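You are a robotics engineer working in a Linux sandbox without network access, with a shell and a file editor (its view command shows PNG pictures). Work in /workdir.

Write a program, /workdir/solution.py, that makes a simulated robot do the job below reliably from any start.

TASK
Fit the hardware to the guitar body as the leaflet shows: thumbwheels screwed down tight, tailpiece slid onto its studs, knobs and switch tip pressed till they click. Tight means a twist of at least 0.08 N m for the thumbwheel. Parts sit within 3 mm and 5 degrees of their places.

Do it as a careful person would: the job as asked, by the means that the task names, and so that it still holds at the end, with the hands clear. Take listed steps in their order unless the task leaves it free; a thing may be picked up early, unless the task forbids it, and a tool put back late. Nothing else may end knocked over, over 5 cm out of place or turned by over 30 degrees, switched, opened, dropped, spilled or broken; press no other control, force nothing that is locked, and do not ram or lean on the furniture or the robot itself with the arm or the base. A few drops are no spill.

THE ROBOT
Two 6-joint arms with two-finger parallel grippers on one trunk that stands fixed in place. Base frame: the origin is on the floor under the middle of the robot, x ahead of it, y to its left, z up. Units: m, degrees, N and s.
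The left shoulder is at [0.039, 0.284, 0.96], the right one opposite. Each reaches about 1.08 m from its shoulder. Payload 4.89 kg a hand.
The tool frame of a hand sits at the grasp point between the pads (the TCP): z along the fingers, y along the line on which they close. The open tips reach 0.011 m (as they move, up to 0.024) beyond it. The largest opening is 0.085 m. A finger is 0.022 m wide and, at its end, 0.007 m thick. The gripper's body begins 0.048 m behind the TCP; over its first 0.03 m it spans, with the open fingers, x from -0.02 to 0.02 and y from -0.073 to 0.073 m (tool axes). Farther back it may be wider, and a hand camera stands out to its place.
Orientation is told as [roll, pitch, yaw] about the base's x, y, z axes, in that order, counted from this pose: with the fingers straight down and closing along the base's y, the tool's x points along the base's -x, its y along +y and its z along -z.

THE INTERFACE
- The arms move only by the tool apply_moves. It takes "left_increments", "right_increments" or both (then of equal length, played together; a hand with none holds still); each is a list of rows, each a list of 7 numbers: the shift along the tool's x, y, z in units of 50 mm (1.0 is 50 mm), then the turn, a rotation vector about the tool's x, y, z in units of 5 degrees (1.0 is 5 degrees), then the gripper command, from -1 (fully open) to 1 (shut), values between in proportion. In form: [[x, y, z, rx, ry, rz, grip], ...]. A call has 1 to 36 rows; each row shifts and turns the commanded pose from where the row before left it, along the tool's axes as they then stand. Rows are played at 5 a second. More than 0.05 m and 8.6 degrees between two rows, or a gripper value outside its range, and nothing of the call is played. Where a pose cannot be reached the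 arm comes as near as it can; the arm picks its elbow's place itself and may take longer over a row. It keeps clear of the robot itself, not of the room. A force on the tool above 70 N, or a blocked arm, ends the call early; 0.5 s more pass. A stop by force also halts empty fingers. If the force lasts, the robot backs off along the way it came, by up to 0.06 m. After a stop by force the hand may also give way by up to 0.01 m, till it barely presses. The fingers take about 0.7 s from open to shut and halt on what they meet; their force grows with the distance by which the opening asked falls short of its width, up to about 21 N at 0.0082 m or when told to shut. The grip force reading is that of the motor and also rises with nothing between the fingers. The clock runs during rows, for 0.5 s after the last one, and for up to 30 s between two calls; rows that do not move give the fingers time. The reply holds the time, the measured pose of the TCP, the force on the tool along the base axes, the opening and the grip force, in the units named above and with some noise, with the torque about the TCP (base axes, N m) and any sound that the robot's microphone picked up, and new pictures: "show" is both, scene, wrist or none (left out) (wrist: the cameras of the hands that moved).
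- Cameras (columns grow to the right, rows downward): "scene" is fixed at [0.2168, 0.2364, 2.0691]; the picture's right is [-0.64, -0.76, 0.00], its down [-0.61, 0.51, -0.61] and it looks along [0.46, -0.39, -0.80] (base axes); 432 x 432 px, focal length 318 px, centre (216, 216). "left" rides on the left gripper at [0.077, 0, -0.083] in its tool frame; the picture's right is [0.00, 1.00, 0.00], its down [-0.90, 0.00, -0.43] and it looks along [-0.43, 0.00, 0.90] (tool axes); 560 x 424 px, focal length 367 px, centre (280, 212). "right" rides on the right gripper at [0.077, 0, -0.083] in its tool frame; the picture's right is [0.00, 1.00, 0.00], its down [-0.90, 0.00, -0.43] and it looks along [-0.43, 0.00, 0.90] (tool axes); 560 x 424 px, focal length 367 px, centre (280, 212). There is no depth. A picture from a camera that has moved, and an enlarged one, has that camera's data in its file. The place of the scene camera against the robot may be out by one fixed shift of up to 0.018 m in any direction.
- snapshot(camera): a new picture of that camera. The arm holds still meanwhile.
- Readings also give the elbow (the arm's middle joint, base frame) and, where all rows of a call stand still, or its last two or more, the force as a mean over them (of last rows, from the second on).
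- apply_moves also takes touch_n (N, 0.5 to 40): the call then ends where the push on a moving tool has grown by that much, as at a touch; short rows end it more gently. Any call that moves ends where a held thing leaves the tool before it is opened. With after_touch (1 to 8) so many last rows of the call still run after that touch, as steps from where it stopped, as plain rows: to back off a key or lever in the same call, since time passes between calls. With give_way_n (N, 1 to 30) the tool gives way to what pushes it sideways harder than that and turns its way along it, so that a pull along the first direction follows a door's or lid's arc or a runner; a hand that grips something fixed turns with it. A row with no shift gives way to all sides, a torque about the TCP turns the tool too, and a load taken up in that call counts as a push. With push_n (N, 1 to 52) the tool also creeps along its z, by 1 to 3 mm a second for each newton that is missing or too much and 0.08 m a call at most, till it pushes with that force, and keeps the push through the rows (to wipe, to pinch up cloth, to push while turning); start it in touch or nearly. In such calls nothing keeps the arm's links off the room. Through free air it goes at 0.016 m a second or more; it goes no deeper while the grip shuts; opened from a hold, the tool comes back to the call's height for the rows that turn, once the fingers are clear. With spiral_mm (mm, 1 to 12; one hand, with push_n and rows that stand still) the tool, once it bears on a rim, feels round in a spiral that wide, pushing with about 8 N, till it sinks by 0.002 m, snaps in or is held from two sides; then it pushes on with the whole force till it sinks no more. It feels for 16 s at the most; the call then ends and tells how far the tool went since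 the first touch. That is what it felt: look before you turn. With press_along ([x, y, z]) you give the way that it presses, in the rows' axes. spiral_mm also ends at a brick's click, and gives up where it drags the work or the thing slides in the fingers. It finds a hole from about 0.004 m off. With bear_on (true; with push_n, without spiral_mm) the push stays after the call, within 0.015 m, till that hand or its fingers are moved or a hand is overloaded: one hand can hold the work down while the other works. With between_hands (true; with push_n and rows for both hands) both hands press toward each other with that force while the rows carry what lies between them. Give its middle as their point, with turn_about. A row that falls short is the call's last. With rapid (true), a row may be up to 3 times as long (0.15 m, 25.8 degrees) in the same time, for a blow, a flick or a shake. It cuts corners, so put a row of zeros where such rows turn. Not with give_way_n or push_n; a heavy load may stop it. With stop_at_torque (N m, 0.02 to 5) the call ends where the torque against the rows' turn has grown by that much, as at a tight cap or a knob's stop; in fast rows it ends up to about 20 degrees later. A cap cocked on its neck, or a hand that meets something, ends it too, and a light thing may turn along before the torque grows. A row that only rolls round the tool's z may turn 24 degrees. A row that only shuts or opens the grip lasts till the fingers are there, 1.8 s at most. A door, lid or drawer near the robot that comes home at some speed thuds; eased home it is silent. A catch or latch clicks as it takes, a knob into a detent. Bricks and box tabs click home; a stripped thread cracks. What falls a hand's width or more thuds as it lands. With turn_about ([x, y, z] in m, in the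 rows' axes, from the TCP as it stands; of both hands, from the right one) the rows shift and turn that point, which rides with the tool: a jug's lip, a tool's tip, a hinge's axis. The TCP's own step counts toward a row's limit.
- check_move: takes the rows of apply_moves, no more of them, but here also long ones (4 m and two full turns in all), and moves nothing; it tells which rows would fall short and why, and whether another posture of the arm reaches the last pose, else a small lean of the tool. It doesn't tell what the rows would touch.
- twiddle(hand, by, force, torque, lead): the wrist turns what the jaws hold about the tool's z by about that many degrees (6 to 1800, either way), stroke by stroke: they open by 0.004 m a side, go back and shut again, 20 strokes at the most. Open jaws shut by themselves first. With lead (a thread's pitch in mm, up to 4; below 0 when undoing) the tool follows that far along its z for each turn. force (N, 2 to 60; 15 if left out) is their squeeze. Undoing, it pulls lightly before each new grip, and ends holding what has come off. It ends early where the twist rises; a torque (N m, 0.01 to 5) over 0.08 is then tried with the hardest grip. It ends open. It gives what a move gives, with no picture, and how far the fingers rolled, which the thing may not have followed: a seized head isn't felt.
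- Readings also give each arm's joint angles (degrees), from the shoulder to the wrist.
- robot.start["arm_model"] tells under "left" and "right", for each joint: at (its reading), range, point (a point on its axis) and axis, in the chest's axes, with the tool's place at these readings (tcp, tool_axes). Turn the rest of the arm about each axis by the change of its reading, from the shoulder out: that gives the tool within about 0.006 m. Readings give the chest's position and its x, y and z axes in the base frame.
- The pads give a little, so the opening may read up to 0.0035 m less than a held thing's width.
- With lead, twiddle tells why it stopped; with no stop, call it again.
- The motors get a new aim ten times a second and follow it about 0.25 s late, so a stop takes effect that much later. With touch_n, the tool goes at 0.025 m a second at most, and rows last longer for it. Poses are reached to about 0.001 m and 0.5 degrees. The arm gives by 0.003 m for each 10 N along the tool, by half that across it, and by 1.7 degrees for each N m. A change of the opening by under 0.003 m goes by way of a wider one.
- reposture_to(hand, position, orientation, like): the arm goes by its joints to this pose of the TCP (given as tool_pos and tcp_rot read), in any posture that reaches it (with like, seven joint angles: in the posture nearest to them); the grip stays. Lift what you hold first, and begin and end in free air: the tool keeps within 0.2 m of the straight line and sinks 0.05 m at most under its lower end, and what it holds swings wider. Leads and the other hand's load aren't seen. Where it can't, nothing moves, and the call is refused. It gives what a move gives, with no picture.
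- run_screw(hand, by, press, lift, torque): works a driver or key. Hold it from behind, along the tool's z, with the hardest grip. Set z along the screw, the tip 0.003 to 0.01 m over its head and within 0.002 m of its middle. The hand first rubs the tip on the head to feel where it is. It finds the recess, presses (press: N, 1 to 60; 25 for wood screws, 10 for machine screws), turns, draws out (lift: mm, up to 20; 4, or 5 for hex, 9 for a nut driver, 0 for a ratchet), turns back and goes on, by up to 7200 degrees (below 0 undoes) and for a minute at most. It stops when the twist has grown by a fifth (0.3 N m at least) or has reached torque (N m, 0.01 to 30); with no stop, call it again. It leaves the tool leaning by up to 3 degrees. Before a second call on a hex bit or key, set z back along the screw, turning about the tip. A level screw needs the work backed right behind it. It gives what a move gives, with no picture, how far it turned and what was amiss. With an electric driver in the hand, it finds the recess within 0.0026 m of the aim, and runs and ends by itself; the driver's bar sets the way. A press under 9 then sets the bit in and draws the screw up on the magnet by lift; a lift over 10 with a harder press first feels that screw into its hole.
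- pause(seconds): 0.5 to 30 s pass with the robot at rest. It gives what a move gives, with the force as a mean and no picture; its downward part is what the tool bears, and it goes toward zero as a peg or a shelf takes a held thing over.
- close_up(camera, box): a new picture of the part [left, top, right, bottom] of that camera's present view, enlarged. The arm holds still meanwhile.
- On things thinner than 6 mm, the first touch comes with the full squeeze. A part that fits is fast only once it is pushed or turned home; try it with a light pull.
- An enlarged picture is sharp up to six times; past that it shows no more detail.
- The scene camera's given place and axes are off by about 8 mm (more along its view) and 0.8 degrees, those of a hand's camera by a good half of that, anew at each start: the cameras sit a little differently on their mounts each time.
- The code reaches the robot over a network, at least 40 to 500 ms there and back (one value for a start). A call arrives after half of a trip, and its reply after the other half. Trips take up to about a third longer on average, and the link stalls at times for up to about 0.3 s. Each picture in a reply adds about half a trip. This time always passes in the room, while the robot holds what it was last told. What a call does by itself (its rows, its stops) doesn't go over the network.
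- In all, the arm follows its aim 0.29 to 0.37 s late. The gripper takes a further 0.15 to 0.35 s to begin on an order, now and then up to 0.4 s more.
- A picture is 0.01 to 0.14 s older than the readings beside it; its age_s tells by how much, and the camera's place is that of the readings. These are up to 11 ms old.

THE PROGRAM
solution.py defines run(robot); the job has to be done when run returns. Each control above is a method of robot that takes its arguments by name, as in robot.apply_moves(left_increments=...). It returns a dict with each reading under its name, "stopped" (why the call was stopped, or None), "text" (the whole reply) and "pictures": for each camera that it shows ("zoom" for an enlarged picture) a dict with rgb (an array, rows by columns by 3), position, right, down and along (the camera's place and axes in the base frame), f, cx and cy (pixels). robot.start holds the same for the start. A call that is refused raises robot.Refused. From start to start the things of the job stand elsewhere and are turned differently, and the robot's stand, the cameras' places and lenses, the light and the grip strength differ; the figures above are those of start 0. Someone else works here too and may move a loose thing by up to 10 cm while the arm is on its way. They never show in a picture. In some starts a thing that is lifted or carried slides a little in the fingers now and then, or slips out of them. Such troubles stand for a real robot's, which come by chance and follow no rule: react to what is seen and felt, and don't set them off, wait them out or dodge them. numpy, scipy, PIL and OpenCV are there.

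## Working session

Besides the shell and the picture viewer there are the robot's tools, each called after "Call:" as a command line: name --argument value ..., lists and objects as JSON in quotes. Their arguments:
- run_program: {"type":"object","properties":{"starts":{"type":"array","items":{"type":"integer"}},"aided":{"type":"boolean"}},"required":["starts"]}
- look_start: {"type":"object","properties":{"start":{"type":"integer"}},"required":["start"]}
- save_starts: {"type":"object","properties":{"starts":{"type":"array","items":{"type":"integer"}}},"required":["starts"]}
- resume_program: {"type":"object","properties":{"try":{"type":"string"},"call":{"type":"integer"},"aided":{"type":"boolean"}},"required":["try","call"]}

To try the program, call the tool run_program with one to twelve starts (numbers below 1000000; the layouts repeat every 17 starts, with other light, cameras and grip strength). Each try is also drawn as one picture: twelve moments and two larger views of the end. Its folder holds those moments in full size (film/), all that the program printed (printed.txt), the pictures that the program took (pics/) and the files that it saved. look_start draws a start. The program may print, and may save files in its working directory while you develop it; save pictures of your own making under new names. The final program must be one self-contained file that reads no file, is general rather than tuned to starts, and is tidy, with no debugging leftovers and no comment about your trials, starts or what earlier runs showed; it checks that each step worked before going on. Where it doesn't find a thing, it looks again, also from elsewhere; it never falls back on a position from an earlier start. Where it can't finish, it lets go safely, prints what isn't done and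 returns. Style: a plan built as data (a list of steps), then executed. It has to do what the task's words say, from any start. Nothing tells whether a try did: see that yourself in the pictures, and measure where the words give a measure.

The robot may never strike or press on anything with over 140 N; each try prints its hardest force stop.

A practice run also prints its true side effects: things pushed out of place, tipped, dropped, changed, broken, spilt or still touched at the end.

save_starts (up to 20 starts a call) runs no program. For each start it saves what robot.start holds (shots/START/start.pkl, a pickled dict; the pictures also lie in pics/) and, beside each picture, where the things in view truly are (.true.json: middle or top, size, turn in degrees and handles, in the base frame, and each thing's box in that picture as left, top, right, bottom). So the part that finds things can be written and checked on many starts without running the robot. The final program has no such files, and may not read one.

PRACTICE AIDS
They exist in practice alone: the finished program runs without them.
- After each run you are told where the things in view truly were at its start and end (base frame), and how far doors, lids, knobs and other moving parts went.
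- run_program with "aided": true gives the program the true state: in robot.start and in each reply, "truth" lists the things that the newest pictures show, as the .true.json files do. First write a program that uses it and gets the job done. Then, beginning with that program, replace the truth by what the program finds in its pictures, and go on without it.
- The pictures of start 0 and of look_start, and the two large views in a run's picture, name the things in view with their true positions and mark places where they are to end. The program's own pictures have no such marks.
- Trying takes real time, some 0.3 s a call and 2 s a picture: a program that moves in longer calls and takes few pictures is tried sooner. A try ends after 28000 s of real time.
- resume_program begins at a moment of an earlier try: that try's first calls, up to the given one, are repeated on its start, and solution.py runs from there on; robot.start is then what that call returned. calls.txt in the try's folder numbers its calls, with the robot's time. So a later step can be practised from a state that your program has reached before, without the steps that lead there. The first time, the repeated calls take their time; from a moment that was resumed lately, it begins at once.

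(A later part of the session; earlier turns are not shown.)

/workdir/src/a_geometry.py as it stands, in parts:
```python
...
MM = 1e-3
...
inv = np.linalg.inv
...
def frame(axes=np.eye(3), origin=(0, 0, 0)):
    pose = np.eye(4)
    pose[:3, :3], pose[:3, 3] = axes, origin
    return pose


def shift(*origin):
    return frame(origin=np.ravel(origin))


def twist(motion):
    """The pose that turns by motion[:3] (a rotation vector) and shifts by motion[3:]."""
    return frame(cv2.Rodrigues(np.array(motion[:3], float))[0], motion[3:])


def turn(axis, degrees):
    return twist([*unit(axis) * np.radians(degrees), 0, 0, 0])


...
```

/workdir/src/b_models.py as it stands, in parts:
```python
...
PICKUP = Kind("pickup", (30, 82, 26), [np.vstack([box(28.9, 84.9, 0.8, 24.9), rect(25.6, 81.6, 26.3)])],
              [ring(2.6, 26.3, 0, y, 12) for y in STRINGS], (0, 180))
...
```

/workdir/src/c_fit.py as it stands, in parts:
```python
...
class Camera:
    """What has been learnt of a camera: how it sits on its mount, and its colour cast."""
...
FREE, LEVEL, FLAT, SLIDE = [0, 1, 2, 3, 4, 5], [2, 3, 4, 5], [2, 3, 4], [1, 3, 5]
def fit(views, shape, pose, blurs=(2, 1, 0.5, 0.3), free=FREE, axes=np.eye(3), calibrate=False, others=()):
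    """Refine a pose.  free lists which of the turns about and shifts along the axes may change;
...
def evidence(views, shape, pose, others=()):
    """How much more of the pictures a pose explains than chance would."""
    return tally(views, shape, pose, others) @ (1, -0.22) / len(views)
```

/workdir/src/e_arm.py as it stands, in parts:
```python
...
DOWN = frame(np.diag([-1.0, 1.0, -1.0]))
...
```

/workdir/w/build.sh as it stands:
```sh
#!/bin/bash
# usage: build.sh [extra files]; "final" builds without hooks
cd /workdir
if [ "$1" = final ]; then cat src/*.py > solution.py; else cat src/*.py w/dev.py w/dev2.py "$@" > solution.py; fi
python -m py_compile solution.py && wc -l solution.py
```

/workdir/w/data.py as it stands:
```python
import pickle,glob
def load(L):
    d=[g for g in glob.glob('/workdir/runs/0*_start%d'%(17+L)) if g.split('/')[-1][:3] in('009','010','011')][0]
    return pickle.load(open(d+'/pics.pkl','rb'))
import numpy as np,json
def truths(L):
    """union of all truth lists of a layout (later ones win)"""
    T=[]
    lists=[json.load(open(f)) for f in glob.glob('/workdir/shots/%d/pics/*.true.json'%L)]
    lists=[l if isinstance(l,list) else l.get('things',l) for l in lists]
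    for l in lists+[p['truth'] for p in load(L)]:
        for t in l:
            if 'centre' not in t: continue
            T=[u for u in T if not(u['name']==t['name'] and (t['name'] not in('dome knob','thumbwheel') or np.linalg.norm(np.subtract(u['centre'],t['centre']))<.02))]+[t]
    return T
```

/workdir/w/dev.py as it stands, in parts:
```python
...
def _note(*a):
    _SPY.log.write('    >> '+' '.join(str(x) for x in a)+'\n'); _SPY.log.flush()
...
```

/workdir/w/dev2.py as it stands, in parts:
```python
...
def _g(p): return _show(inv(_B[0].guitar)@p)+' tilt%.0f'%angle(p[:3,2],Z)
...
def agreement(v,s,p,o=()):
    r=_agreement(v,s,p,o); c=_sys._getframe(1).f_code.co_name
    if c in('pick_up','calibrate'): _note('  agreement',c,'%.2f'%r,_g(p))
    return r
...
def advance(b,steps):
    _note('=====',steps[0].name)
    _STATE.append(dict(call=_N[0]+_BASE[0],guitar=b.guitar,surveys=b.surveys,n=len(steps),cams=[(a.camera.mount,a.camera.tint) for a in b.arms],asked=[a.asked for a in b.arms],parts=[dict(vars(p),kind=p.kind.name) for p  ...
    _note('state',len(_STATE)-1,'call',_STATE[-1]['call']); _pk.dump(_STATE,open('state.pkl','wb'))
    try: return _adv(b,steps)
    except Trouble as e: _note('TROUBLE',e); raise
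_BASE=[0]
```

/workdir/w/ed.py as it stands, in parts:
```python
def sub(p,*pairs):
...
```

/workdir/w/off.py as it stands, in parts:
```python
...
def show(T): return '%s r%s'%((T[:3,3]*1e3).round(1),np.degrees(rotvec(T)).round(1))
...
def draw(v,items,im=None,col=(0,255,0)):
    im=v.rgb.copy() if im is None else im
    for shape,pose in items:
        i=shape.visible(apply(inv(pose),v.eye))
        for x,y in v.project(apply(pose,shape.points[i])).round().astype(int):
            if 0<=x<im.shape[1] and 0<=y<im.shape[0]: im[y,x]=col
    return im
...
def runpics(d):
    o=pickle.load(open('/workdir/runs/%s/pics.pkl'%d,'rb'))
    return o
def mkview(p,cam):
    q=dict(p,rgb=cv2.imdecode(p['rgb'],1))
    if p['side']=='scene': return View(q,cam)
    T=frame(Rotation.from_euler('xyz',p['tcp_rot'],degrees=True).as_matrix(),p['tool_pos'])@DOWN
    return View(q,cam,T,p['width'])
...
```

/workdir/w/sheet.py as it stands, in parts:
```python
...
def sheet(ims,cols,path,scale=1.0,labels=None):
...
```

```bash
cd /workdir; cat src/h_*.py
```

```text
# ---------------------------------------------------------------- handling

HOVER = 0.035
ON_BOARD = np.array([shift(0, 0, height) for height in (0, HOVER)])


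@dataclass
class Load:
    """A held part, its pose in the tool's frame, and a pose in which it can always be put back."""
    part: Part
    grasp: Grasp
    place: np.ndarray
    refuge: np.ndarray

    def is_in(self, arm):
        return arm.opening > self.grasp.width - 4 * MM


def way_in(tool):
    """The poses, first to last, by which the open fingers come down on either side of a part."""
    upward = unit(Z - tool[2, 1] * tool[:3, 1])
    return np.array([shift(upward * height) @ tool for height in (HOVER, 0.014, 0)])


def holds(bench, part, relief, suits):
    """The arms, and the grasps that suit, which can take a part where it lies, best first."""
    arms = bench.nearest_arms(part.pose[:3, 3])
    for grasp in filter(suits, grasps(part.kind, tuple(upper_face(part.kind, part.pose)))):
        way = way_in(part.pose @ grasp.entry)
        for arm in arms:
            if relief.admits(arm, way, grasp.opening, grasp.width).all():
                yield arm, grasp


def deliverable(relief, arm, grasp, goals, stations):
    """The first few goals to which the arm can bring a part so held, by the stations (shifts from the goal)."""
    goals = goals[arm.reaches(goals @ grasp.tool, 4)]
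    for station in stations:
        goals = goals[relief.admits(arm, station @ goals @ grasp.tool, grasp.width + 0.007, grasp.width, 4)]
    return goals


def resting(kind, face):
    """The pose of a part that lies on the plane z = 0 with that face up."""
    pose = turn(Y if face[2] else np.cross(face, Z), angle(face, Z))
    return shift(-apply(pose, kind.shape.corners)[:, 2].min() * Z) @ pose


def free_spots(bench, kind, relief):
    """Poses on the board where a part can be set down with room all round, the handiest first."""
    spots = lattice(range(-420, 321, 20), range(-185, 121, 15), [BOARD_Z]) * MM
    spots = spots[np.argsort(norm(spots - (0.0, -0.18, 0), axis=1))]
    spots = np.array([bench.guitar @ shift(spot) for spot in spots])[:, None] @ [turn(Z, yaw) for yaw in range(0, 360, 30)]
    room = lattice(np.linspace(-1, 1, 7), np.linspace(-1, 1, 13), [0]) * (0.034, kind.radius + 0.018, 0)
    under = np.array([np.abs(relief.tight[relief.cells(apply(group, room))] - group[0, 2, 3]).max(1) for group in spots])
    level = under < 2 * MM
    chosen = []
    for group, good in zip(spots, level):
        if good.any() and all(norm(group[0, :3, 3] - earlier[0, :3, 3]) > 0.05 for earlier in chosen):
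            chosen.append(group[good])
    if not chosen:
        raise Trouble(f"there is no room to set the {kind.name} down")
    return np.vstack(chosen[:10])


def sight_load(arm, kind, place):
    """A held part's pose in the tool's frame as the hand's camera makes it out, and how well that agrees."""
    view = arm.photograph(apply(arm.pose, place[:3, 3]), 2 * kind.radius + 0.03)
    slips = [shift(x * X + z * Z) @ turn_about(place[:3, 3], Y, pitch)
             for x, z, pitch in product((0, -5 * MM, 5 * MM), (0, 5 * MM), (0, -12, 12))]
    poses = [fit([view], kind.shape, arm.pose @ slip @ place, (2, 1, 0.5, 0.3), SLIDE, arm.pose[:3, :3]) for slip in slips]
    weights = np.array([evidence([view], kind.shape, pose) for pose in poses])
    pose = poses[weights.argmax() if weights.max() > 1.25 * weights[0] else 0]
    return inv(arm.pose) @ pose, agreement([view], kind.shape, pose)


def grip(arm, part, grasp, refuge):
    """Shut the fingers on a part and make sure that it is between them."""
    arm.open_to(0)
    arm.rest(1)
    if abs(arm.opening - grasp.width) > (2.5 + abs(grasp.cant) / 8) * MM:
        arm.open_to(grasp.opening)
        raise Trouble(f"the fingers missed the {part.kind.name}")
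    place = inv(grasp.tool) if grasp.cant else inv(arm.pose) @ part.pose
    place[1, 3] = 0
    arm.load = Load(part, grasp, place, refuge)


def check_load(arm):
    """Allow for any slide in the fingers that shows across the camera's line of sight."""
    load = arm.load
    sighted, match = sight_load(arm, load.part.kind, load.place)
    if match < 0.25:
        raise Trouble(f"the {load.part.kind.name} is not held as it was")
    across = norm(np.cross(sighted[:3, 3] - load.place[:3, 3], unit(load.place[:3, 3] - CAMERA)))
    if across > 1.3 * MM or difference(load.part.kind, sighted, load.place)[1] > 4.5:
        load.place = sighted


def pick_up(bench, arm, part, grasp):
    """Take a part, after a last look at whether it is still there."""
    kind, (hover, near, tool) = part.kind, way_in(part.pose @ grasp.entry)
    bench.travel(arm, hover, grasp.opening)
    part.seen = False
    views, others = [arm.photograph(part.pose[:3, 3], 2 * kind.radius + 0.03)], bench.around(part.pose[:3, 3], part)
    pose = fit(views, kind.shape, part.pose, free=FLAT, others=others)
    if agreement(views, kind.shape, pose, others) < 0.27 or np.any(np.greater(difference(kind, pose, part.pose), (2.5 * MM, 5))):
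        raise Trouble(f"the {kind.name} has moved")
    arm.line(near)
    arm.line(tool, touch_n=4)
    if norm(arm.pose[:3, 3] - tool[:3, 3]) > 2.5 * MM:
        arm.line(hover)
        raise Trouble(f"the fingers met something at the {kind.name}")
    grip(arm, part, grasp, part.pose)
    part.fast = False
    arm.move(0.025 * Z, 0.013)


def carry(bench, arm, goal, alone=True):
    """Bring the held part to a pose."""
    bench.travel(arm, goal @ inv(arm.load.place), alone=alone)
    check_load(arm)
    tool = goal @ inv(arm.load.place)
    if not arm.reaches(tool, -6):
        raise Trouble(f"the {arm.load.part.kind.name} has turned in the fingers")
    arm.line(tool)


def short_of(arm, goal):
    """How far the held part still is from a goal, as a vector."""
    return goal[:3, 3] - (arm.pose @ arm.load.place)[:3, 3]


def descend(arm, goal, force):
    """Lower the held part toward a goal until it touches.  Returns how far above the goal it is."""
    arm.line(shift(-4 * MM * Z) @ goal @ inv(arm.load.place), touch_n=force)
    return -short_of(arm, goal)[2]


def open_hand(arm):
    """Leave the held part where it is."""
    load, arm.load = arm.load, None
    load.part.pose, load.part.seen = arm.pose @ load.place, False
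    arm.open_to(load.grasp.width + 0.007)


def release(arm):
    open_hand(arm)
    arm.move(HOVER * Z, 0.02)


def set_down(bench, arm, goal):
    part = arm.load.part
    carry(bench, arm, shift(0.025 * Z) @ goal)
    if descend(arm, goal, 3) > 5 * MM:
        raise Trouble(f"something is in the way of the {part.kind.name}")
    release(arm)
    part.staged = True


def next_faces(kind, face, grasp):
    """The faces, a quarter turn or less from the upper one, that bring a part nearer to upright."""
    if face[2] > -0.5:
        return [Z]
    across = np.cross(Z, grasp.tool[:3, 1]).round(9) if kind.round else X
    return [across, -across]


def restage_plans(bench, part, faces):
    """Ways for one hand to set a part down on a free spot, with one of faces(grasp) up."""
    relief = bench.relief(part)
    spots = free_spots(bench, part.kind, relief)

    def within_lean(grasp):
        return [face for face in faces(grasp) if face @ grasp.tool[:3, 2] < -0.35]

    for arm, grasp in holds(bench, part, relief, within_lean):
        for face in within_lean(grasp):
            for goal in deliverable(relief, arm, grasp, spots @ resting(part.kind, face), ON_BOARD)[:1]:
                yield arm, grasp, goal


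def hand_cloud(grasp):
    """Points on a hand as it comes to a part or leaves it, in the part's frame."""
    opening, width = round(grasp.opening / MM), round(grasp.width / MM)
    points = np.vstack([finger_points(opening, width), hand_points(opening)])
    return np.vstack([apply(grasp.tool, points - back * Z) for back in (0, 0.02, 0.04)])


def hand_over_plans(bench, part):
    """Ways to give a long part a quarter turn by passing it, held near its two ends, from hand to hand."""
    kind, relief = part.kind, bench.relief(part)
    face, spots = upper_face(kind, part.pose), free_spots(bench, kind, relief)

    middle = bench.guitar[:3, 3] * (1, 0, 1) + (-0.13, 0, 0.06)

    def near_an_end(grasp):
        return abs(grasp.tip[1]) > 0.016 and not grasp.cant

    def at_ease(arm, meeting, grasp):
        return relief.admits(arm, meeting @ grasp.tool, grasp.opening, grasp.width, 12)[0]

    @lru_cache(None)
    def takings(giver, new):
        given, taken = unit([0, giver.sign, 1]), unit([0, -giver.sign, 1])
        meeting = frame(np.c_[given, taken, np.cross(given, taken)] @ [face, new, np.cross(face, new)], middle)
        taker, goals, found = bench.other(giver), spots @ resting(kind, np.array(new)), []
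        for grasp in filter(near_an_end, grasps(kind, new)):
            if len(found) < 40 and grasp.opening > grasp.width + 0.01 and at_ease(taker, meeting, grasp):
                found += [(grasp, goal) for goal in deliverable(relief, taker, grasp, goals, ON_BOARD)[:1]]
        return meeting, found

    for giver, first in holds(bench, part, relief, near_an_end):
        for new in next_faces(kind, face, first):
            meeting, found = takings(giver, tuple(new))
            if at_ease(giver, meeting, first):
                hand = cKDTree(hand_cloud(first))
                for second, goal in found:
                    if first.tip[1] * second.tip[1] < 0 and hand.query(hand_cloud(second))[0].min() > 0.014:
                        yield giver, first, meeting, second, goal


def hand_over(bench, part, giver, first, meeting, second, goal):
    taker = bench.other(giver)
    pick_up(bench, giver, part, first)
    carry(bench, giver, meeting)
    part.pose = giver.pose @ giver.load.place
    tool = part.pose @ second.tool
    bench.travel(taker, tool @ shift(-0.08 * Z), second.opening, alone=False)
    taker.line(tool @ shift(-0.02 * Z))
    taker.line(tool, touch_n=4)
    try:
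        if norm(taker.pose[:3, 3] - tool[:3, 3]) > 3 * MM:
            raise Trouble(f"the {taker.side} hand did not get to the {part.kind.name}")
        grip(taker, part, second, goal)
    except Trouble:
        taker.line(tool @ shift(-0.08 * Z))
        raise
    open_hand(giver)
    giver.line(giver.pose @ shift(-0.08 * Z), 0.02)
    set_down(bench, taker, goal)


def rearrange(bench, part):
    """Bring a part to a free spot on the board, if possible turned toward upright."""
    face = upper_face(part.kind, part.pose)
    if not part.kind.round and face[2] < 0.5 and not face[1]:
        for plan in hand_over_plans(bench, part):
            return hand_over(bench, part, *plan)
    for faces in (lambda grasp: next_faces(part.kind, face, grasp), lambda grasp: [face]):
        for arm, grasp, goal in restage_plans(bench, part, faces):
            pick_up(bench, arm, part, grasp)
            return set_down(bench, arm, goal)
    return nudge(bench, part)


def fingertip_plans(bench, relief, point, way, length):
    """Arms and tool poses that put a shut fingertip just before a point, with room to push that far along a way."""
    yaws = ANY_YAW if way[2] else np.degrees(np.arctan2(way[1], way[0])) + np.array([90, 270])
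    centre = point - way * (0.013 if way[2] else 0.017)
    for lean, arm in product((0, 12, -12, 24, -24, 36, -36, 45, -45), bench.nearest_arms(point)):
        corner = np.array([6 * MM * np.sign(lean), 0, tip_depth(0) - 5 * MM])
        tools = np.array([shift(centre) @ turn(Z, yaw) @ turn(Y, 180 - lean) @ shift(-corner) for yaw in yaws])
        for station in (HOVER * Z, *np.outer(np.linspace(0, 0.009 + length, 5), way)):
            tools = tools[relief.admits(arm, shift(station) @ tools, 0, 0, 4)]
        if len(tools):
            yield arm, tools[arm.effort(tools).argmin()]


def push(bench, part, pushes, force):
    """Make the first of the pushes (point, way, length) for which a fingertip has room, with that force at most."""
    relief = bench.relief(part)
    part.seen = False
    for point, way, length in pushes:
        for arm, tool in fingertip_plans(bench, relief, point, way, length):
            bench.travel(arm, shift(HOVER * Z) @ tool, 0)
            if arm.line(tool, touch_n=4):
                raise Trouble(f"the fingertip met something at the {part.kind.name}")
            clicks = arm.clicks
            arm.move((0.016 + length) * way, touch_n=force)
            part.fast = part.fast or arm.clicks > clicks
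            arm.move(-0.006 * way)
            arm.move((HOVER + 0.01) * Z)
            return way * length
    raise Trouble(f"the {part.kind.name} is out of a fingertip's reach")


def nudge(bench, part):
    """Push a part that the fingers cannot get round toward level, open ground."""
    relief, centre, points = bench.relief(part), part.pose[:3, 3], apply(part.pose, part.kind.shape.points)
    halo, floor, found = np.vstack(points[::8, None] + ring(0.02, 0, count=12)), points[:, 2].min(), []
    for yaw, length, height in product(ANY_YAW, (0.008, 0.02, 0.035), (floor + 7.5 * MM, centre[2] + 5 * MM)):
        way = turn(Z, yaw)[:3, 0]
        sunk = (relief.gaps(points + np.linspace(0, length, 6)[:, None, None] * way, relief.inner) < -3 * MM).mean(1)
        if sunk.max() < sunk[0] + 0.08 and apply(inv(bench.guitar), centre + length * way)[1] > (TABLE_FRONT + 35) * MM:
            local = (points - centre) @ turn(Z, yaw)[:3, :3]
            behind = centre + way * local[np.abs(local[:, 1]) < 0.012, 0].min()
            uneven = np.abs(relief.height[relief.cells(halo + length * way)] - floor) > 3 * MM
            found.append((uneven.mean() + length + height, np.array([*behind[:2], height]), way, length))
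    moved = push(bench, part, [entry[1:] for entry in sorted(found, key=lambda entry: entry[0])], 6)
    part.pose = shift(moved) @ part.pose


def put_back(bench, arm):
    """Set the held part down on a free spot, or where it came from.  The fingers open only once it is down."""
    load, kind, relief = arm.load, arm.load.part.kind, bench.relief()
    held = Grasp(inv(load.place), arm.opening, arm.opening)
    spots = free_spots(bench, kind, relief) @ resting(kind, upper_face(kind, load.refuge))
    goal = (*deliverable(relief, arm, held, spots, ON_BOARD), load.refuge)[0]
    bench.travel(arm, shift(HOVER * Z) @ goal @ held.tool)
    if descend(arm, shift(-4 * MM * Z) @ goal, 3) > 0.014:
        descend(arm, shift(-4 * MM * Z) @ goal, 6)
    release(arm)


def write_off(bench, arm):
    """Note that the held part has fallen, most likely onto what is under the hand."""
    part, relief = arm.load.part, bench.relief()
    pose, arm.load = arm.pose @ arm.load.place, None
    part.pose, part.seen = shift(-relief.gap(apply(pose, part.kind.shape.points), relief.inner) * Z) @ pose, False


def let_go(bench):
    """Free the hands after a trouble."""
    for arm, _ in product(bench.arms, range(4)):
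        with suppress(Trouble, bench.robot.Refused):
            if arm.load and not arm.load.is_in(arm):
                write_off(bench, arm)
            elif arm.load:
                arm.rest(1)
                put_back(bench, arm)
```

```bash
cd /workdir; python - <<'E'
import sys; sys.path.insert(0,'w')
from ed import sub
sub('w/dev2.py',("dict(vars(p),kind=p.kind.name)","dict(vars(p),kind=p.kind.name,fitted=p.fitted and p.fitted.name)"),
 ("_BASE=[0]\n" ,"_BASE=[0]\n_wrap('tighten',lambda r,*a:_note('  tighten %.3f'%r))\n_wrap('inspect',lambda r,*a:_note('INSPECT',[s.name for s in r]))\n_wrap('nudge',lambda r,b,p:_note('NUDGE',_g(p.pose)))\n"))
E
tail -5 w/dev2.py; sed -i "s/if c in('pick_up','calibrate')/if c in('pick_up','calibrate','inspect')/" w/dev2.py; w/build.sh; cat w/ed.py; nproc
```

```text
    except Trouble as e: _note('TROUBLE',e); raise
_BASE=[0]
_wrap('tighten',lambda r,*a:_note('  tighten %.3f'%r))
_wrap('inspect',lambda r,*a:_note('INSPECT',[s.name for s in r]))
_wrap('nudge',lambda r,b,p:_note('NUDGE',_g(p.pose)))
1875 solution.py
def sub(p,*pairs):
    p='/workdir/'+p; s=open(p).read()
    for a,b in pairs:
        if isinstance(a,tuple):
            i=s.index(a[0]); j=s.index(a[1],i) if a[1] else len(s); s=s[:i]+b+s[j:]
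        else:
            assert a in s,(p,a); s=s.replace(a,b)
    open(p,'w').write(s)
2
```

Call:
run_program --starts '[63]'

```text
start 63: the program ran to its end; ended at 1515 s after 609 calls; force stops 0; side effects: none; picture: runs/017_start63/film.png
truly, at the start (base frame, m): cream pickup middle [0.769, 0.362, 0.767], turned 75.0 degrees; black pickup middle [0.692, 0.46, 0.766], turned 10.0 degrees; silver pickup middle [0.58, 0.356, 0.755], turned -7.0 degrees; saddle bridge middle [0.792, -0.29, 0.761], turned -95.0 degrees; tailpiece middle [0.708, -0.364, 0.747], turned -108.0 degrees; thumbwheel middle [0.655, -0.205, 0.765], turned -90.0 degrees; thumbwheel middle [0.655, -0.275, 0.765], turned -90.0 degrees; dome knob middle [0.907, -0.192, 0.763], turned 125.0 degrees; dome knob middle [0.598, -0.156, 0.749], turned 143.0 degrees; switch tip middle [0.599, -0.076, 0.749], turned -134.0 degrees
truly, at the end (base frame, m): cream pickup middle [0.835, -0.04, 0.795], turned 90.0 degrees; black pickup middle [0.835, 0.007, 0.795], turned 90.0 degrees; silver pickup middle [0.834, 0.056, 0.795], turned -89.0 degrees; saddle bridge middle [0.834, 0.118, 0.814], turned -90.0 degrees; tailpiece middle [0.835, 0.168, 0.804], turned -90.0 degrees; thumbwheel middle [0.798, 0.118, 0.804], turned -43.0 degrees; thumbwheel middle [0.872, 0.118, 0.804], turned -31.0 degrees; dome knob middle [0.737, 0.2, 0.809], turned -147.0 degrees; dome knob middle [0.73, 0.135, 0.809], turned 176.0 degrees; switch tip middle [0.925, -0.06, 0.812], turned -119.0 degrees
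silver pickup: the right hand did not get to the pickup
black pickup: the pickup has moved
switch tip: the fingers met something at the switch tip
second knob: the knob has moved
second knob: the knob is not where it was
All the hardware is fitted.
real 1767 cpu 165 sim 1514.8 pics 170
```

```bash
cd /workdir; grep -n '>>' runs/017_start63/spy.txt | grep -v 'state\|  best\|sites' | cut -c1-190 | head -190
```

```text
4:    >> find_guitar [835.  30. 800.] r[ -0.  -0. -90.] 0.63
10:    >> find_guitar [830.  15. 800.] r[ -0.  -0. -90.] 0.72
23:    >>   agreement calibrate 0.47 [ 8.8  2.  -3.8] r[0.  0.  0.1] tilt0
37:    >>   agreement calibrate 0.46 [ 0.1 -0.  -0.3] r[ 0.   0.  -0.2] tilt0
38:    >> calibrate True [834.8   7.9 796. ] r[ -0.  -0. -90.] ['[-2.3  1.3  4.8] r[-0.6 -0.3 -0.2]', '[-1.7 -0.1 -3.9] r[ 0.3 -0.6 -0.5]']
39:    >> ===== near thumbwheel
76:    >> MAKE_OUT [298. -44. -32.] ('bridge', '[297.6 -42.7 -37. ] r[  0.   0. 175.] tilt0', 'bright -0.07 sd 0.49 warm 0.35')
88:    >> MAKE_OUT [-356.  -68.  -32.] ('pickup', '[-354.3  -66.1  -29.2] r[  0.    0.  165.3] tilt0', 'bright 0.43 sd 0.48 warm 0.50')
98:    >> MAKE_OUT [-456. -142.  -46.] ('pickup', '[-452.1 -142.8  -30.3] r[-16.3 -13.5  99.7] tilt19', 'bright -0.94 sd 0.35 warm 0.30')
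109:    >> MAKE_OUT [ 366. -122.  -46.] ('tailpiece', '[ 371.9 -126.8  -48.5] r[ -0.   -0.  -18.2] tilt0', 'bright -0.27 sd 0.30 warm 1.15')
120:    >> MAKE_OUT [-352. -238.  -46.] ('pickup', '[-347.6 -254.5  -41.6] r[ 64.7 -72.1  64.7] tilt90', 'bright -0.25 sd 0.20 warm 0.46')
131:    >> MAKE_OUT [ 282. -180.  -24.] ('thumbwheel', '[ 282.8 -179.9  -30.5] r[-0.  -0.  90.4] tilt0', 'bright -0.27 sd 0.37 warm 0.78')
141:    >> MAKE_OUT [200.  72. -32.] ('knob', '[199.7  72.  -32.4] r[-0.   0.  91.6] tilt0', 'bright -0.07 sd 0.26 warm -0.03')
151:    >> MAKE_OUT [ 214. -180.  -24.] ('thumbwheel', '[ 212.8 -180.   -30.5] r[ 0.   0.  88.3] tilt0', 'bright -0.38 sd 0.37 warm 1.12')
161:    >> MAKE_OUT [  84. -230.  -46.] ('switch tip', '[  83.7 -236.   -47. ] r[-0.  -0.  90.1] tilt0', 'bright -0.30 sd 0.35 warm 1.06')
172:    >> MAKE_OUT [-506.  132.  -46.] None
182:    >> MAKE_OUT [-654.   84.  -46.] None
193:    >> MAKE_OUT [ 166. -236.  -46.] ('knob', '[ 163.9 -236.8  -46.4] r[-0.  -0.  87.7] tilt0', 'bright 0.09 sd 0.23 warm 0.24')
194:    >> PICK thumbwheel left [ 212.8 -180.   -30.5] r[ 0.   0.  88.3] tilt0 cost 1.5 cant 0 lean 0 open 7 tip [ 0.  0. -2.]
198:    >>   agreement pick_up 0.81 [ 212.8 -179.9  -30.5] r[ 0.   0.  88.8] tilt0
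206:    >>   sight thumbwheel [-0.8 -0.   1.3] [-0.   0.3 -0. ] a0.77
210:    >>   descend [ 0.3 -0.1 -1.3]
213:    >> ===== near thumbwheel
222:    >> REVIEW thumbwheel [-110.1  -37.    13.2] r[ -0.   -0.  136.9] tilt0 fast False
266:    >>   tighten 0.173
269:    >> ===== near thumbwheel
278:    >> REVIEW thumbwheel [-109.7  -37.2    7.9] r[-0.  -0.   1.4] tilt0 fast True
279:    >> ===== far thumbwheel
281:    >> PICK thumbwheel left [ 282.8 -179.9  -30.5] r[-0.  -0.  90.4] tilt0 cost 1.8 cant 0 lean 8 open 7 tip [ 0.  -0.9 -1.1]
285:    >>   agreement pick_up 0.89 [ 282.9 -180.   -30.5] r[-0.  -0.  90.3] tilt0
293:    >>   sight thumbwheel [-0.9  0.   1.1] [-0.   0.3  0. ] a0.82
297:    >>   descend [ 0.2 -0.9  9.2]
301:    >> ===== far thumbwheel
310:    >> REVIEW thumbwheel [-110.1   37.    13.5] r[ -0.    0.  149.6] tilt0 fast False
358:    >>   tighten 0.160
361:    >> ===== far thumbwheel
370:    >> REVIEW thumbwheel [-110.1   37.     7.7] r[-0.   0.   1.8] tilt0 fast True
371:    >> ===== bridge
373:    >> PICK bridge right [297.6 -42.7 -37. ] r[  0.   0. 175.] tilt0 cost 1.2 cant 0 lean 16 open 7 tip [ 0.  -2.   1.2]
377:    >>   agreement pick_up 0.55 [297.7 -42.7 -37. ] r[  0.   0. 175.] tilt0
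385:    >>   sight bridge [ 1.6  0.  -2.2] [0.  0.8 0. ] a0.52
389:    >>   descend [-0.4 -0.3  0.2]
392:    >> ===== bridge
402:    >> REVIEW bridge [-110.    -0.9   16.4] r[   0.   -0. -180.] tilt0 fast False
403:    >> ===== tailpiece
405:    >> PICK tailpiece right [ 371.9 -126.8  -48.5] r[ -0.   -0.  -18.2] tilt0 cost 2.2 cant 0 lean 32 open 7 tip [ 0.  11.8  1. ]
409:    >>   agreement pick_up 0.68 [ 371.8 -126.7  -48.5] r[ -0.   -0.  -18.3] tilt0
417:    >>   sight tailpiece [-0.   0.   0.4] [0.  0.1 0. ] a0.70
421:    >>   descend [0.5 0.5 0.5]
427:    >> ===== tailpiece
437:    >> REVIEW tailpiece [-159.9    0.5    8. ] r[ 0. -0.  0.] tilt0 fast False
438:    >> ===== silver pickup
440:    >> PICK pickup left [-347.6 -254.5  -41.6] r[ 64.7 -72.1  64.7] tilt90 cost 1.7 cant 0 lean 0 open 7 tip [ 5. 20.  0.]
443:    >>   agreement pick_up 0.59 [-347.3 -254.6  -41.6] r[ 64.8 -72.   64.8] tilt90
451:    >>   sight pickup [-3.9 -0.  10.1] [-0.   2.6 -0. ] a0.54
457:    >> TROUBLE the right hand did not get to the pickup
462:    >>   descend [-0.2 -0.7 -1.8]
465:    >> ===== silver pickup
474:    >> REVIEW pickup [  -5.4 -169.9  -27.6] r[ 69.6 -69.1  69.6] tilt90 fast False
475:    >> PICK pickup right [  -5.4 -169.9  -27.6] r[ 69.6 -69.1  69.6] tilt90 cost 1.7 cant 0 lean 0 open 7 tip [  5. -20.   0.]
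479:    >>   agreement pick_up 0.64 [  -5.7 -169.9  -27.6] r[ 69.3 -69.3  69.3] tilt90
487:    >>   sight pickup [-1.7 -0.   4.1] [0.  0.8 0. ] a0.60
499:    >>   sight pickup [1.2 0.  2.8] [-0.  -1.2  0. ] a0.62
502:    >>   descend [ 0.6  0.6 -0.5]
505:    >> ===== silver pickup
514:    >> REVIEW pickup [  -0.6 -169.6  -29.3] r[ 0.  -0.  89.9] tilt0 fast False
515:    >> PICK pickup left [  -0.6 -169.6  -29.3] r[ 0.  -0.  89.9] tilt0 cost 0.8 cant 0 lean 0 open 7 tip [0. 0. 6.]
518:    >>   agreement pick_up 0.66 [  -0.9 -169.3  -29.3] r[ 0. -0. 90.] tilt0
526:    >>   sight pickup [-1.1  0.   1.4] [-0.  -0.8 -0. ] a0.64
530:    >>   descend [ 0.5 -0.2 11.5]
534:    >> ===== silver pickup
543:    >> REVIEW pickup [-48.   -0.5  -1.5] r[  -0.    -0.  -179.3] tilt0 fast False
544:    >> ===== black pickup
546:    >> PICK pickup left [-452.1 -142.8  -30.3] r[-16.3 -13.5  99.7] tilt19 cost 0.8 cant 0 lean 19 open 7 tip [0. 0. 6.]
549:    >>   agreement pick_up 0.61 [-455.5 -143.5  -30.3] r[-16.3 -13.3  98.5] tilt19
550:    >> TROUBLE the pickup has moved
551:    >> ===== black pickup
560:    >> REVIEW pickup [-454.8 -142.7  -31. ] r[-14.7 -13.   98.9] tilt17 fast False
561:    >> PICK pickup left [-454.8 -142.7  -31. ] r[-14.7 -13.   98.9] tilt17 cost 0.8 cant 0 lean 17 open 7 tip [0. 0. 6.]
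564:    >>   agreement pick_up 0.71 [-455.  -143.1  -31. ] r[-14.7 -13.   98.8] tilt17
572:    >>   sight pickup [-1.5 -0.   2. ] [-0.  -0.8 -0. ] a0.66
576:    >>   descend [ 0.4  0.1 12.2]
580:    >> ===== black pickup
589:    >> REVIEW pickup [ 0.6  0.3 -1.8] r[   0.    -0.  -179.9] tilt0 fast False
590:    >> ===== cream pickup
592:    >> PICK pickup left [-354.3  -66.1  -29.2] r[  0.    0.  165.3] tilt0 cost 0.9 cant 0 lean 8 open 7 tip [ 0.  -0.9  6.9]
595:    >>   agreement pick_up 0.72 [-354.4  -66.3  -29.2] r[  0.    0.  165.3] tilt0
603:    >>   sight pickup [ 0.2 -0.   0. ] [0.  0.1 0. ] a0.65
607:    >>   descend [-0.3  0.4 -0.1]
610:    >> ===== cream pickup
620:    >> REVIEW pickup [47.5 -0.3 -0.7] r[ -0.    0.  179.9] tilt0 fast False
621:    >> ===== switch tip
623:    >> PICK switch tip right [  83.7 -236.   -47. ] r[-0.  -0.  90.1] tilt0 cost 1.3 cant 0 lean 16 open 7 tip [ 1.6 -0.9  0.7]
626:    >>   agreement pick_up 0.80 [  84.1 -235.9  -47. ] r[ 0.  -0.  90.4] tilt0
630:    >> TROUBLE the fingers met something at the switch tip
631:    >> ===== switch tip
640:    >> REVIEW switch tip [  83.9 -236.   -47. ] r[-0.   0.  90.3] tilt0 fast False
641:    >> PICK switch tip right [  83.9 -236.   -47. ] r[-0.   0.  90.3] tilt0 cost 1.3 cant 0 lean 16 open 7 tip [ 1.6 -0.9  0.7]
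644:    >>   agreement pick_up 0.80 [  83.6 -236.1  -47. ] r[-0.   0.  90.6] tilt0
652:    >>   sight switch tip [-0.2 -0.  -0.5] [ 0.   0.4 -0. ] a0.75
656:    >>   descend [-0.1  0.2  4.4]
658:    >>   descend [-0.2  0.   1.4]
661:    >> ===== switch tip
670:    >> REVIEW switch tip [67.8 89.9 17.7] r[  0.   -0.  106.3] tilt0 fast False
676:    >> ===== switch tip
685:    >> REVIEW switch tip [67.9 89.9 16.1] r[ 0.   0.  -1.2] tilt0 fast True
686:    >> ===== first knob
688:    >> PICK knob right [ 163.9 -236.8  -46.4] r[-0.  -0.  87.7] tilt0 cost 1.0 cant 0 lean 0 open 7 tip [-0.   0.  -0.3]
691:    >>   agreement pick_up 0.74 [ 163.8 -237.2  -46.4] r[-0.  -0.  86.8] tilt0
699:    >>   sight knob [-0.6  0.   1.2] [ 0.   0.4 -0. ] a0.56
703:    >>   descend [-0.  -0.1  0. ]
706:    >> ===== first knob
716:    >> REVIEW knob [-127.1 -104.9   12.2] r[ -0.    0.  120.4] tilt0 fast True
717:    >> ===== second knob
719:    >> PICK knob right [199.7  72.  -32.4] r[-0.   0.  91.6] tilt0 cost 1.1 cant 0 lean 8 open 7 tip [ 0.  -1.   0.5]
723:    >>   agreement pick_up 0.03 [200.2  75.4 -32.4] r[-0.   0.  91.7] tilt0
724:    >> TROUBLE the knob has moved
725:    >> ===== second knob
741:    >> MAKE_OUT [200.  72. -32.] None
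742:    >> review TROUBLE the knob is not where it was
743:    >> TROUBLE the knob is not where it was
744:    >> ===== second knob
782:    >> MAKE_OUT [190.  -2. -32.] ('knob', '[190.2  -0.3 -32.4] r[ 0.  0. 90.] tilt0', 'bright 0.06 sd 0.31 warm 0.02')
783:    >> PICK knob right [190.2  -0.3 -32.4] r[ 0.  0. 90.] tilt0 cost 1.1 cant 0 lean 8 open 7 tip [ 0.  -1.   0.5]
786:    >>   agreement pick_up 0.81 [190.   -0.3 -32.4] r[ 0.   0.  90.1] tilt0
794:    >>   sight knob [ 0.1 -0.  -0.1] [-0.   0.1 -0. ] a0.69
798:    >>   descend [-0.2 -0.4  0. ]
801:    >> ===== second knob
811:    >> REVIEW knob [-192.1  -98.2   12.6] r[ -0.    0.  179.8] tilt0 fast True
820:    >>   agreement inspect 0.47 [-110.    -0.5   16.1] r[ -0.5   0.2 180. ] tilt0
821:    >>   agreement inspect 0.38 [-160.     0.5    8.3] r[-0.3 -3.4 -0. ] tilt3
822:    >>   agreement inspect 0.47 [-48.2  -0.4  -1.1] r[  -0.5   -0.3 -179.1] tilt0
823:    >>   agreement inspect 0.65 [ 0.8  0.5 -1.5] r[   3.3   -0.4 -179.8] tilt2
824:    >>   agreement inspect 0.42 [47.9 -0.  -1. ] r[   6.7   -0.6 -179.9] tilt4
825:    >> INSPECT ['cream pickup']
826:    >> ===== cream pickup
836:    >> REVIEW pickup [47.4 -0.1 -0.7] r[ -0.    0.  179.8] tilt0 fast False
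```

```bash
cd /workdir; sed -n '440,464p;623,632p' runs/017_start63/spy.txt | cut -c1-330; sed -n '255,268p' runs/017_start63/spy.txt | cut -c1-250
```

```text
    >> PICK pickup left [-347.6 -254.5  -41.6] r[ 64.7 -72.1  64.7] tilt90 cost 1.7 cant 0 lean 0 open 7 tip [ 5. 20.  0.]
#334 939.0 travel<pick_up<pick_up l n15 [583.1 375.7 815.1] [0.3, 0.1, -96.4] F[0.9, -0.5, -0.3] T[-0.01, 0.01, -0.02] w40.8  | 
#335 None pick_up<pick_up<hand_over close_up left pic89
    >>   agreement pick_up 0.59 [-347.3 -254.6  -41.6] r[ 64.8 -72.   64.8] tilt90
#336 940.3 line<pick_up<pick_up l n1 [582.3 375.2 793.5] [-0.3, -0.2, -95.9] F[0.4, -0.6, 0.1] T[-0.04, 0.03, -0.01] w40.8  | 
#337 941.6 line<pick_up<pick_up l n1 [582.9 375.5 780.7] [0.2, 0.1, -95.9] F[-0.5, 0.8, 0.0] T[0.0, -0.02, -0.04] w40.8 {'touch_n': 4} | 
#338 943.0 open_to<grip<pick_up l n1 [582.9 375.5 780.6] [0.2, 0.1, -95.9] F[0.0, 0.0, 0.6] T[0.01, 0.0, -0.06] w26.0  | 
#339 944.0 rest<grip<pick_up l n1 [582.9 375.5 780.6] [0.2, 0.1, -95.9] F[0.2, -0.4, 0.2] T[0.04, 0.0, 0.04] w26.0  | 
#340 945.2 line<move<pick_up l n2 [584.  376.  805.5] [0.2, 0.1, -95.9] F[-0.6, 0.6, -1.4] T[0.02, 0.01, 0.03] w26.0  | 
#341 949.9 travel<carry<hand_over l n19 [681.4  15.7 874.9] [-44.9, 0.3, -0.4] F[0.1, 0.2, -1.0] T[0.04, -0.01, 0.0] w26.0  | 
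#342 None sight_load<check_load<carry close_up left pic90
    >>   sight pickup [-3.9 -0.  10.1] [-0.   2.6 -0. ] a0.54
#343 951.3 line<carry<hand_over l n1 [680.5  24.8 880.5] [-44.7, -1.4, 2.2] F[1.0, 0.7, -1.1] T[0.05, 0.0, 0.0] w26.0  | 
#344 955.0 travel<hand_over<rearrange r n14 [753.6 -71.5 927.7] [46.3, 11.6, 11.7] F[0.2, -0.2, -0.4] T[0.0, 0.02, -0.05] w43.8  | 
#345 956.2 line<hand_over<rearrange r n2 [734.7 -30.6 885.5] [46.4, 11.6, 11.7] F[0.3, -0.3, 0.5] T[0.0, 0.01, -0.01] w43.8  | 
#346 957.7 line<hand_over<rearrange r n1 [733.7 -24.7 879.4] [46.5, 11.3, 11.7] F[1.1, -0.2, 2.0] T[0.06, -0.06, -0.03] w43.8 {'touch_n': 4} | stopped in row 1 (right hand): the force on the tool changed by as much as was asked; the commanded pose now lies on the row's line, as far along as the tool got
#347 958.9 line<hand_over<rearrange r n2 [750.5 -69.3 927.4] [46.4, 11.3, 11.6] F[-0.1, 0.0, 0.2] T[0.03, 0.01, 0.0] w43.8  | 
    >> TROUBLE the right hand did not get to the pickup
#348 959.9 rest<let_go<carry_out l n1 [680.1  25.8 879.4] [-44.5, -1.1, 2.6] F[0.1, -0.3, -1.0] T[0.01, 0.01, -0.01] w26.0  | 
#349 963.7 travel<park<travel r n14 [ 484.3 -499.6 1030.9] [-0.3, 0.1, 0.1] F[1.1, -0.1, -0.3] T[0.05, 0.01, 0.0] w43.8  | 
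#350 967.4 travel<put_back<let_go l n14 [665.1  32.9 839. ] [0.4, -2.4, -89.9] F[0.7, 0.8, -0.2] T[0.0, -0.04, 0.01] w26.0  | 
#351 969.9 line<descend<put_back l n2 [664.6  32.9 797.7] [-0.1, -2.7, -89.8] F[-0.2, 0.2, -1.7] T[0.01, 0.02, -0.03] w26.0 {'touch_n': 3} | 
    >>   descend [-0.2 -0.7 -1.8]
#352 971.8 open_to<open_hand<release l n1 [664.7  32.9 797.6] [-0.1, -2.7, -89.8] F[-0.7, 0.5, 0.3] T[-0.04, 0.02, 0.04] w33.1  | 
#353 973.0 line<move<release l n2 [663.5  32.6 830.8] [-0.1, -2.7, -89.8] F[0.7, -0.6, 0.5] T[0.01, -0.01, -0.01] w33.1  | 
    >> PICK switch tip right [  83.7 -236.   -47. ] r[-0.  -0.  90.1] tilt0 cost 1.3 cant 0 lean 16 open 7 tip [ 1.6 -0.9  0.7]
#462 1224.6 travel<pick_up<pick_up r n27 [595.1 -72.6 804.8] [0.0, -16.4, -30.1] F[0.4, 0.4, 0.0] T[0.0, -0.02, -0.01] w26.1  | 
#463 None pick_up<pick_up<advance close_up right pic119
    >>   agreement pick_up 0.80 [  84.1 -235.9  -47. ] r[ 0.  -0.  90.4] tilt0
#464 1225.8 line<pick_up<pick_up r n1 [594.6 -74.  783.6] [-0.2, -15.7, -30.1] F[0.6, -0.3, -0.6] T[-0.03, 0.03, 0.02] w26.1  | 
#465 1227.3 line<pick_up<pick_up r n1 [596.2 -74.3 773.8] [0.3, -16.0, -29.8] F[0.2, -0.2, 0.1] T[0.0, 0.0, -0.05] w26.1 {'touch_n': 4} | stopped in row 1 (right hand): the force on the tool changed by as much as was asked; the commanded pose now lies on the row's line, as far along as the tool got
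#466 1228.3 line<pick_up<pick_up r n1 [594.9 -72.5 804.6] [-0.4, -16.2, -30.0] F[-0.1, -0.6, -0.2] T[-0.01, 0.0, -0.02] w26.1  | 
    >> TROUBLE the fingers met something at the switch tip
    >> ===== switch tip
    >> state 20 call 466
#191 548.9 screw_down<advance<advance l n23 [797.5 117.8 823.9] [0.3, -0.2, 147.9] F[0.1, 0.0, 0.2] T[0.01, 0.02, -0.02] w31.8  | 
#192 555.8 screw_down<advance<advance l n24 [798.4 117.8 823.3] [0.1, 0.0, -35.9] F[0.3, -0.1, -2.6] T[-0.17, 0.02, 0.02] w20.2 {'stop_at_torque': 0.14} | 
#193 558.1 open_to<screw_down<advance l n1 [798.2 117.8 824.5] [0.1, 0.0, -35.9] F[0.2, 0.4, -0.7] T[0.0, 0.0, 0.03] w31.8  | 
#194 563.5 screw_down<advance<advance l n23 [797.8 117.6 823.5] [-0.2, -0.1, 147.9] F[-0.6, 0.7, -0.1] T[0.0, 0.03, 0.0] w31.8  | 
#195 568.8 screw_down<advance<advance l n24 [798.1 117.9 823.4] [-0.2, 0.0, 9.7] F[-0.5, 0.9, 0.0] T[0.0, 0.02, -0.15] w20.5 {'stop_at_torque': 0.14} | stopped in row 19 (left hand): the torque grew by the amount asked; the commanded pose is now the 
#196 570.2 open_to<screw_down<advance l n1 [798.1 117.9 823.4] [-0.2, 0.0, 10.4] F[-0.2, -0.3, 0.7] T[-0.01, 0.01, -0.02] w31.3  | 
#197 574.6 screw_down<advance<advance l n18 [797.9 117.9 823.8] [0.0, 0.0, 147.9] F[-0.4, 1.0, 0.2] T[0.01, -0.01, -0.02] w31.3  | 
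#198 576.2 open_to<tighten<screw_down l n1 [797.9 117.9 823.8] [0.0, 0.0, 147.9] F[0.7, -0.1, -0.3] T[0.0, -0.01, 0.0] w21.0  | 
#199 577.2 line<tighten<screw_down l n1 [797.9 117.9 823.8] [0.0, 0.0, 145.3] F[-0.4, -0.4, 0.2] T[-0.03, -0.02, 0.16] w21.0  | 
#200 578.2 line<tighten<screw_down l n1 [797.8 117.9 823.8] [-0.1, 0.1, 141.8] F[2.7, 0.9, 1.8] T[-0.01, 0.03, 0.15] w21.0  | 
#201 579.2 line<tighten<screw_down l n1 [797.8 118.  823.8] [0.0, 0.1, 139.3] F[-0.7, 0.4, 0.7] T[-0.02, -0.01, 0.21] w21.0  | 
    >>   tighten 0.173
#202 580.8 open_to<screw_down<advance l n1 [797.8 118.  823.8] [0.0, 0.1, 138.8] F[0.4, 0.1, -0.4] T[-0.02, 0.0, 0.03] w30.4  | 
#203 582.0 line<move<screw_down l n2 [798.  117.1 858.7] [0.0, 0.1, 138.8] F[0.2, -0.1, -0.1] T[0.02, 0.0, 0.02] w30.4  | 
```

```bash
cd /workdir; cat w/off.py w/sheet.py
```

```text
import sys,os,time,pickle,glob
os.environ['OPENBLAS_NUM_THREADS']='1'
for f in sorted(glob.glob('/workdir/src/*.py')): exec(compile(open(f).read(),f,'exec'))
np.set_printoptions(precision=2,suppress=True,linewidth=200)
cv2.setNumThreads(1)
from data import load,truths
from sheet import sheet
def show(T): return '%s r%s'%((T[:3,3]*1e3).round(1),np.degrees(rotvec(T)).round(1))
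def gtrue(L):
    w=max([t for t in truths(L) if t['name']=='thumbwheel'],key=lambda t:t['centre'][1])['centre']
    return shift(round(w[0]+.18,3),round(w[1]+.213,3),.796)@turn(Z,-90)
def oldview(p,cam): return View(p,cam,frame(p['R'],p['p']),p['w'])
_C={}
def dataset(L):
    """views by name, with calibrated cameras"""
    o=load(L); g=gtrue(L); f='/workdir/w/cal%d.pkl'%L
    if os.path.exists(f): cams={s:Camera(m,True) for s,m in pickle.load(open(f,'rb')).items()}
    else:
        cams={s:Camera() for s in('left','right')}
        V=[oldview(p,cams[p['side']]) for p in o if p['name']=='cal']
        fit(V,FITTINGS,g,(3,3,2,2,1,1,.5,.3,.3),[],calibrate=True)
        for c in cams.values(): c.calibrated=True
        pickle.dump({s:c.mount for s,c in cams.items()},open(f,'wb'))
    return g,o,cams
def draw(v,items,im=None,col=(0,255,0)):
    im=v.rgb.copy() if im is None else im
    for shape,pose in items:
        i=shape.visible(apply(inv(pose),v.eye))
        for x,y in v.project(apply(pose,shape.points[i])).round().astype(int):
            if 0<=x<im.shape[1] and 0<=y<im.shape[0]: im[y,x]=col
    return im
KINDS={'pickup':PICKUP,'bridge':BRIDGE,'tailpiece':TAILPIECE,'knob':KNOB,'tip':TIP,'thumbwheel':WHEEL}
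def trueparts(L): return [(t['name'],KINDS[t['name'].split()[-1]],np.array(t['centre']),t) for t in truths(L) if t['name'].split()[-1] in KINDS]
def evid(views,shape,pose,blur=.4,others=()):
    met=total=0
    for view in views:
        e=Edges(view,shape,pose,3*blur*MM,others)
        if e.found: met+=e.matches(0,blur*MM)[0].max(1)@e.weight; total+=e.weight.sum()
    return met/max(total,1e-9),(met-.3*total)/len(views)
def zooms(o,cams,name,c):
    V=[oldview(p,cams[p['side']]) for p in o if p['name']==name]
    return [v for v in V if norm(v.project(c)-[280,212])<90]
def rp(p): return 'r%4.0f p%3.0f'%(np.degrees(np.arctan2(-p[2,0],p[2,2])),np.degrees(np.arcsin(p[2,1])))
def gt(L): return [(nm,[k for k in KINDS.values() if k.name==kn][0],q) for nm,kn,q in pickle.load(open('/workdir/w/gt%d.pkl'%L,'rb'))]
def err(k,p,q):
    a=angle(p[:3,2],q[:3,2])
    if not k.round: a=min(np.degrees(norm(rotvec(inv(p)@q@turn(Z,y)))) for y in k.yaws)
    if k is WHEEL: a=min(a,180-a)
    return norm(p[:3,3]-q[:3,3])*1e3,a
def runpics(d):
    o=pickle.load(open('/workdir/runs/%s/pics.pkl'%d,'rb'))
    return o
def mkview(p,cam):
    q=dict(p,rgb=cv2.imdecode(p['rgb'],1))
    if p['side']=='scene': return View(q,cam)
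    T=frame(Rotation.from_euler('xyz',p['tcp_rot'],degrees=True).as_matrix(),p['tool_pos'])@DOWN
    return View(q,cam,T,p['width'])
def layout(d): return int(d.split('start')[1])%17
import cv2,numpy as np,pickle,sys
def sheet(ims,cols,path,scale=1.0,labels=None):
    ims=[np.ascontiguousarray(i[:,:,::-1]) for i in ims]
    h=max(i.shape[0] for i in ims); w=max(i.shape[1] for i in ims)
    ims=[cv2.copyMakeBorder(i,0,h-i.shape[0],0,w-i.shape[1],0) for i in ims]
    if scale!=1: ims=[cv2.resize(i,None,fx=scale,fy=scale,interpolation=cv2.INTER_AREA) for i in ims]
    if labels:
        for i,l in zip(ims,labels): cv2.putText(i,str(l),(4,18),0,0.55,(0,255,255),1)
    while len(ims)%cols: ims.append(np.zeros_like(ims[0]))
    cv2.imwrite(path,np.vstack([np.hstack(ims[i:i+cols]) for i in range(0,len(ims),cols)]))
def ortho(pic,o,ex,ey,ru,rv,s,grid=10,C=None):
    """plane o+u*ex+v*ey, u,v ranges in mm, s px/mm"""
    u=np.arange(ru[0],ru[1],1/s); v=np.arange(rv[0],rv[1],1/s)
    P=np.array(o)+(u[None,:,None]*np.array(ex)+v[:,None,None]*np.array(ey))*1e-3
    if C is None: C=(np.array([pic['right'],pic['down'],pic['along']]).T,pic['position'])
    d=(P-C[1])@C[0]
    m=(d[...,:2]/d[...,2:]*pic['f']+[pic['cx']-.5,pic['cy']-.5]).astype(np.float32)
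    im=cv2.remap(pic['rgb'],m,None,cv2.INTER_CUBIC)
    if grid:
        for a in range(int(np.ceil(ru[0]/grid))*grid,ru[1],grid):
            x=int((a-ru[0])*s); im[:8,x]=(0,255,0); cv2.putText(im,str(a),(x-8,20),0,0.33,(0,255,0),1)
            for b in range(int(np.ceil(rv[0]/grid))*grid,rv[1],grid):
                y=int((b-rv[0])*s); im[y,max(0,x-1):x+2]=(0,255,0); im[max(0,y-1):y+2,x]=(0,255,0)
        for b in range(int(np.ceil(rv[0]/grid))*grid,rv[1],grid):
            y=int((b-rv[0])*s); im[y,:8]=(0,255,0); cv2.putText(im,str(b),(10,y+4),0,0.33,(0,255,0),1)
    return im
```

```bash
cd /workdir/w; cat > t1.py <<'E'
from off import *
o=runpics('017_start63')
cams={'left':Camera(shift(np.array([-2.3,1.3,4.8])*MM)@twist([*np.radians([-.6,-.3,-.2]),0,0,0]),True),'right':Camera(shift(np.array([-1.7,-.1,-3.9])*MM)@twist([*np.radians([.3,-.6,-.5]),0,0,0]),True)}
g=shift(.8348,.0079,.796)@turn(Z,-90)
P=g@shift(np.array([-347.6,-254.5,-41.6])*MM)@twist([*np.radians([64.7,-72.1,64.7]),0,0,0])
T=frame(Rotation.from_euler('xyz',[0.2,0.1,-95.9],degrees=True).as_matrix(),np.array([582.9,375.5,780.6])*MM)@DOWN
place=inv(T)@P; place[1,3]=0; print(show(place))
v=mkview(o[90],cams['left'])
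ims=[draw(v,[(PICKUP.shape,v.tool@place)])]
for z in(0,5,10):
    p=fit([v],PICKUP.shape,v.tool@shift(-.4*z*MM,0,z*MM)@place,(2,1,.5,.3),SLIDE,v.tool[:3,:3]); print(show(inv(v.tool)@p),evidence([v],PICKUP.shape,p))
ims.append(draw(v,[(PICKUP.shape,p)]))
ims.append(v.rgb)
sheet(ims,3,'a.png')
E
python t1.py
```

```text
[-20.2   0.   26.2] r[ 69.3  69.5 -68.9]
[-23.9  -0.   35.9] r[ 68.   71.4 -70.8] 26.469050543326016
[-23.9   0.   35.9] r[ 68.   71.4 -70.8] 26.48354071920623
[-27.   -0.   43.4] r[ 67.2  72.6 -72. ] 22.521845253781287
```

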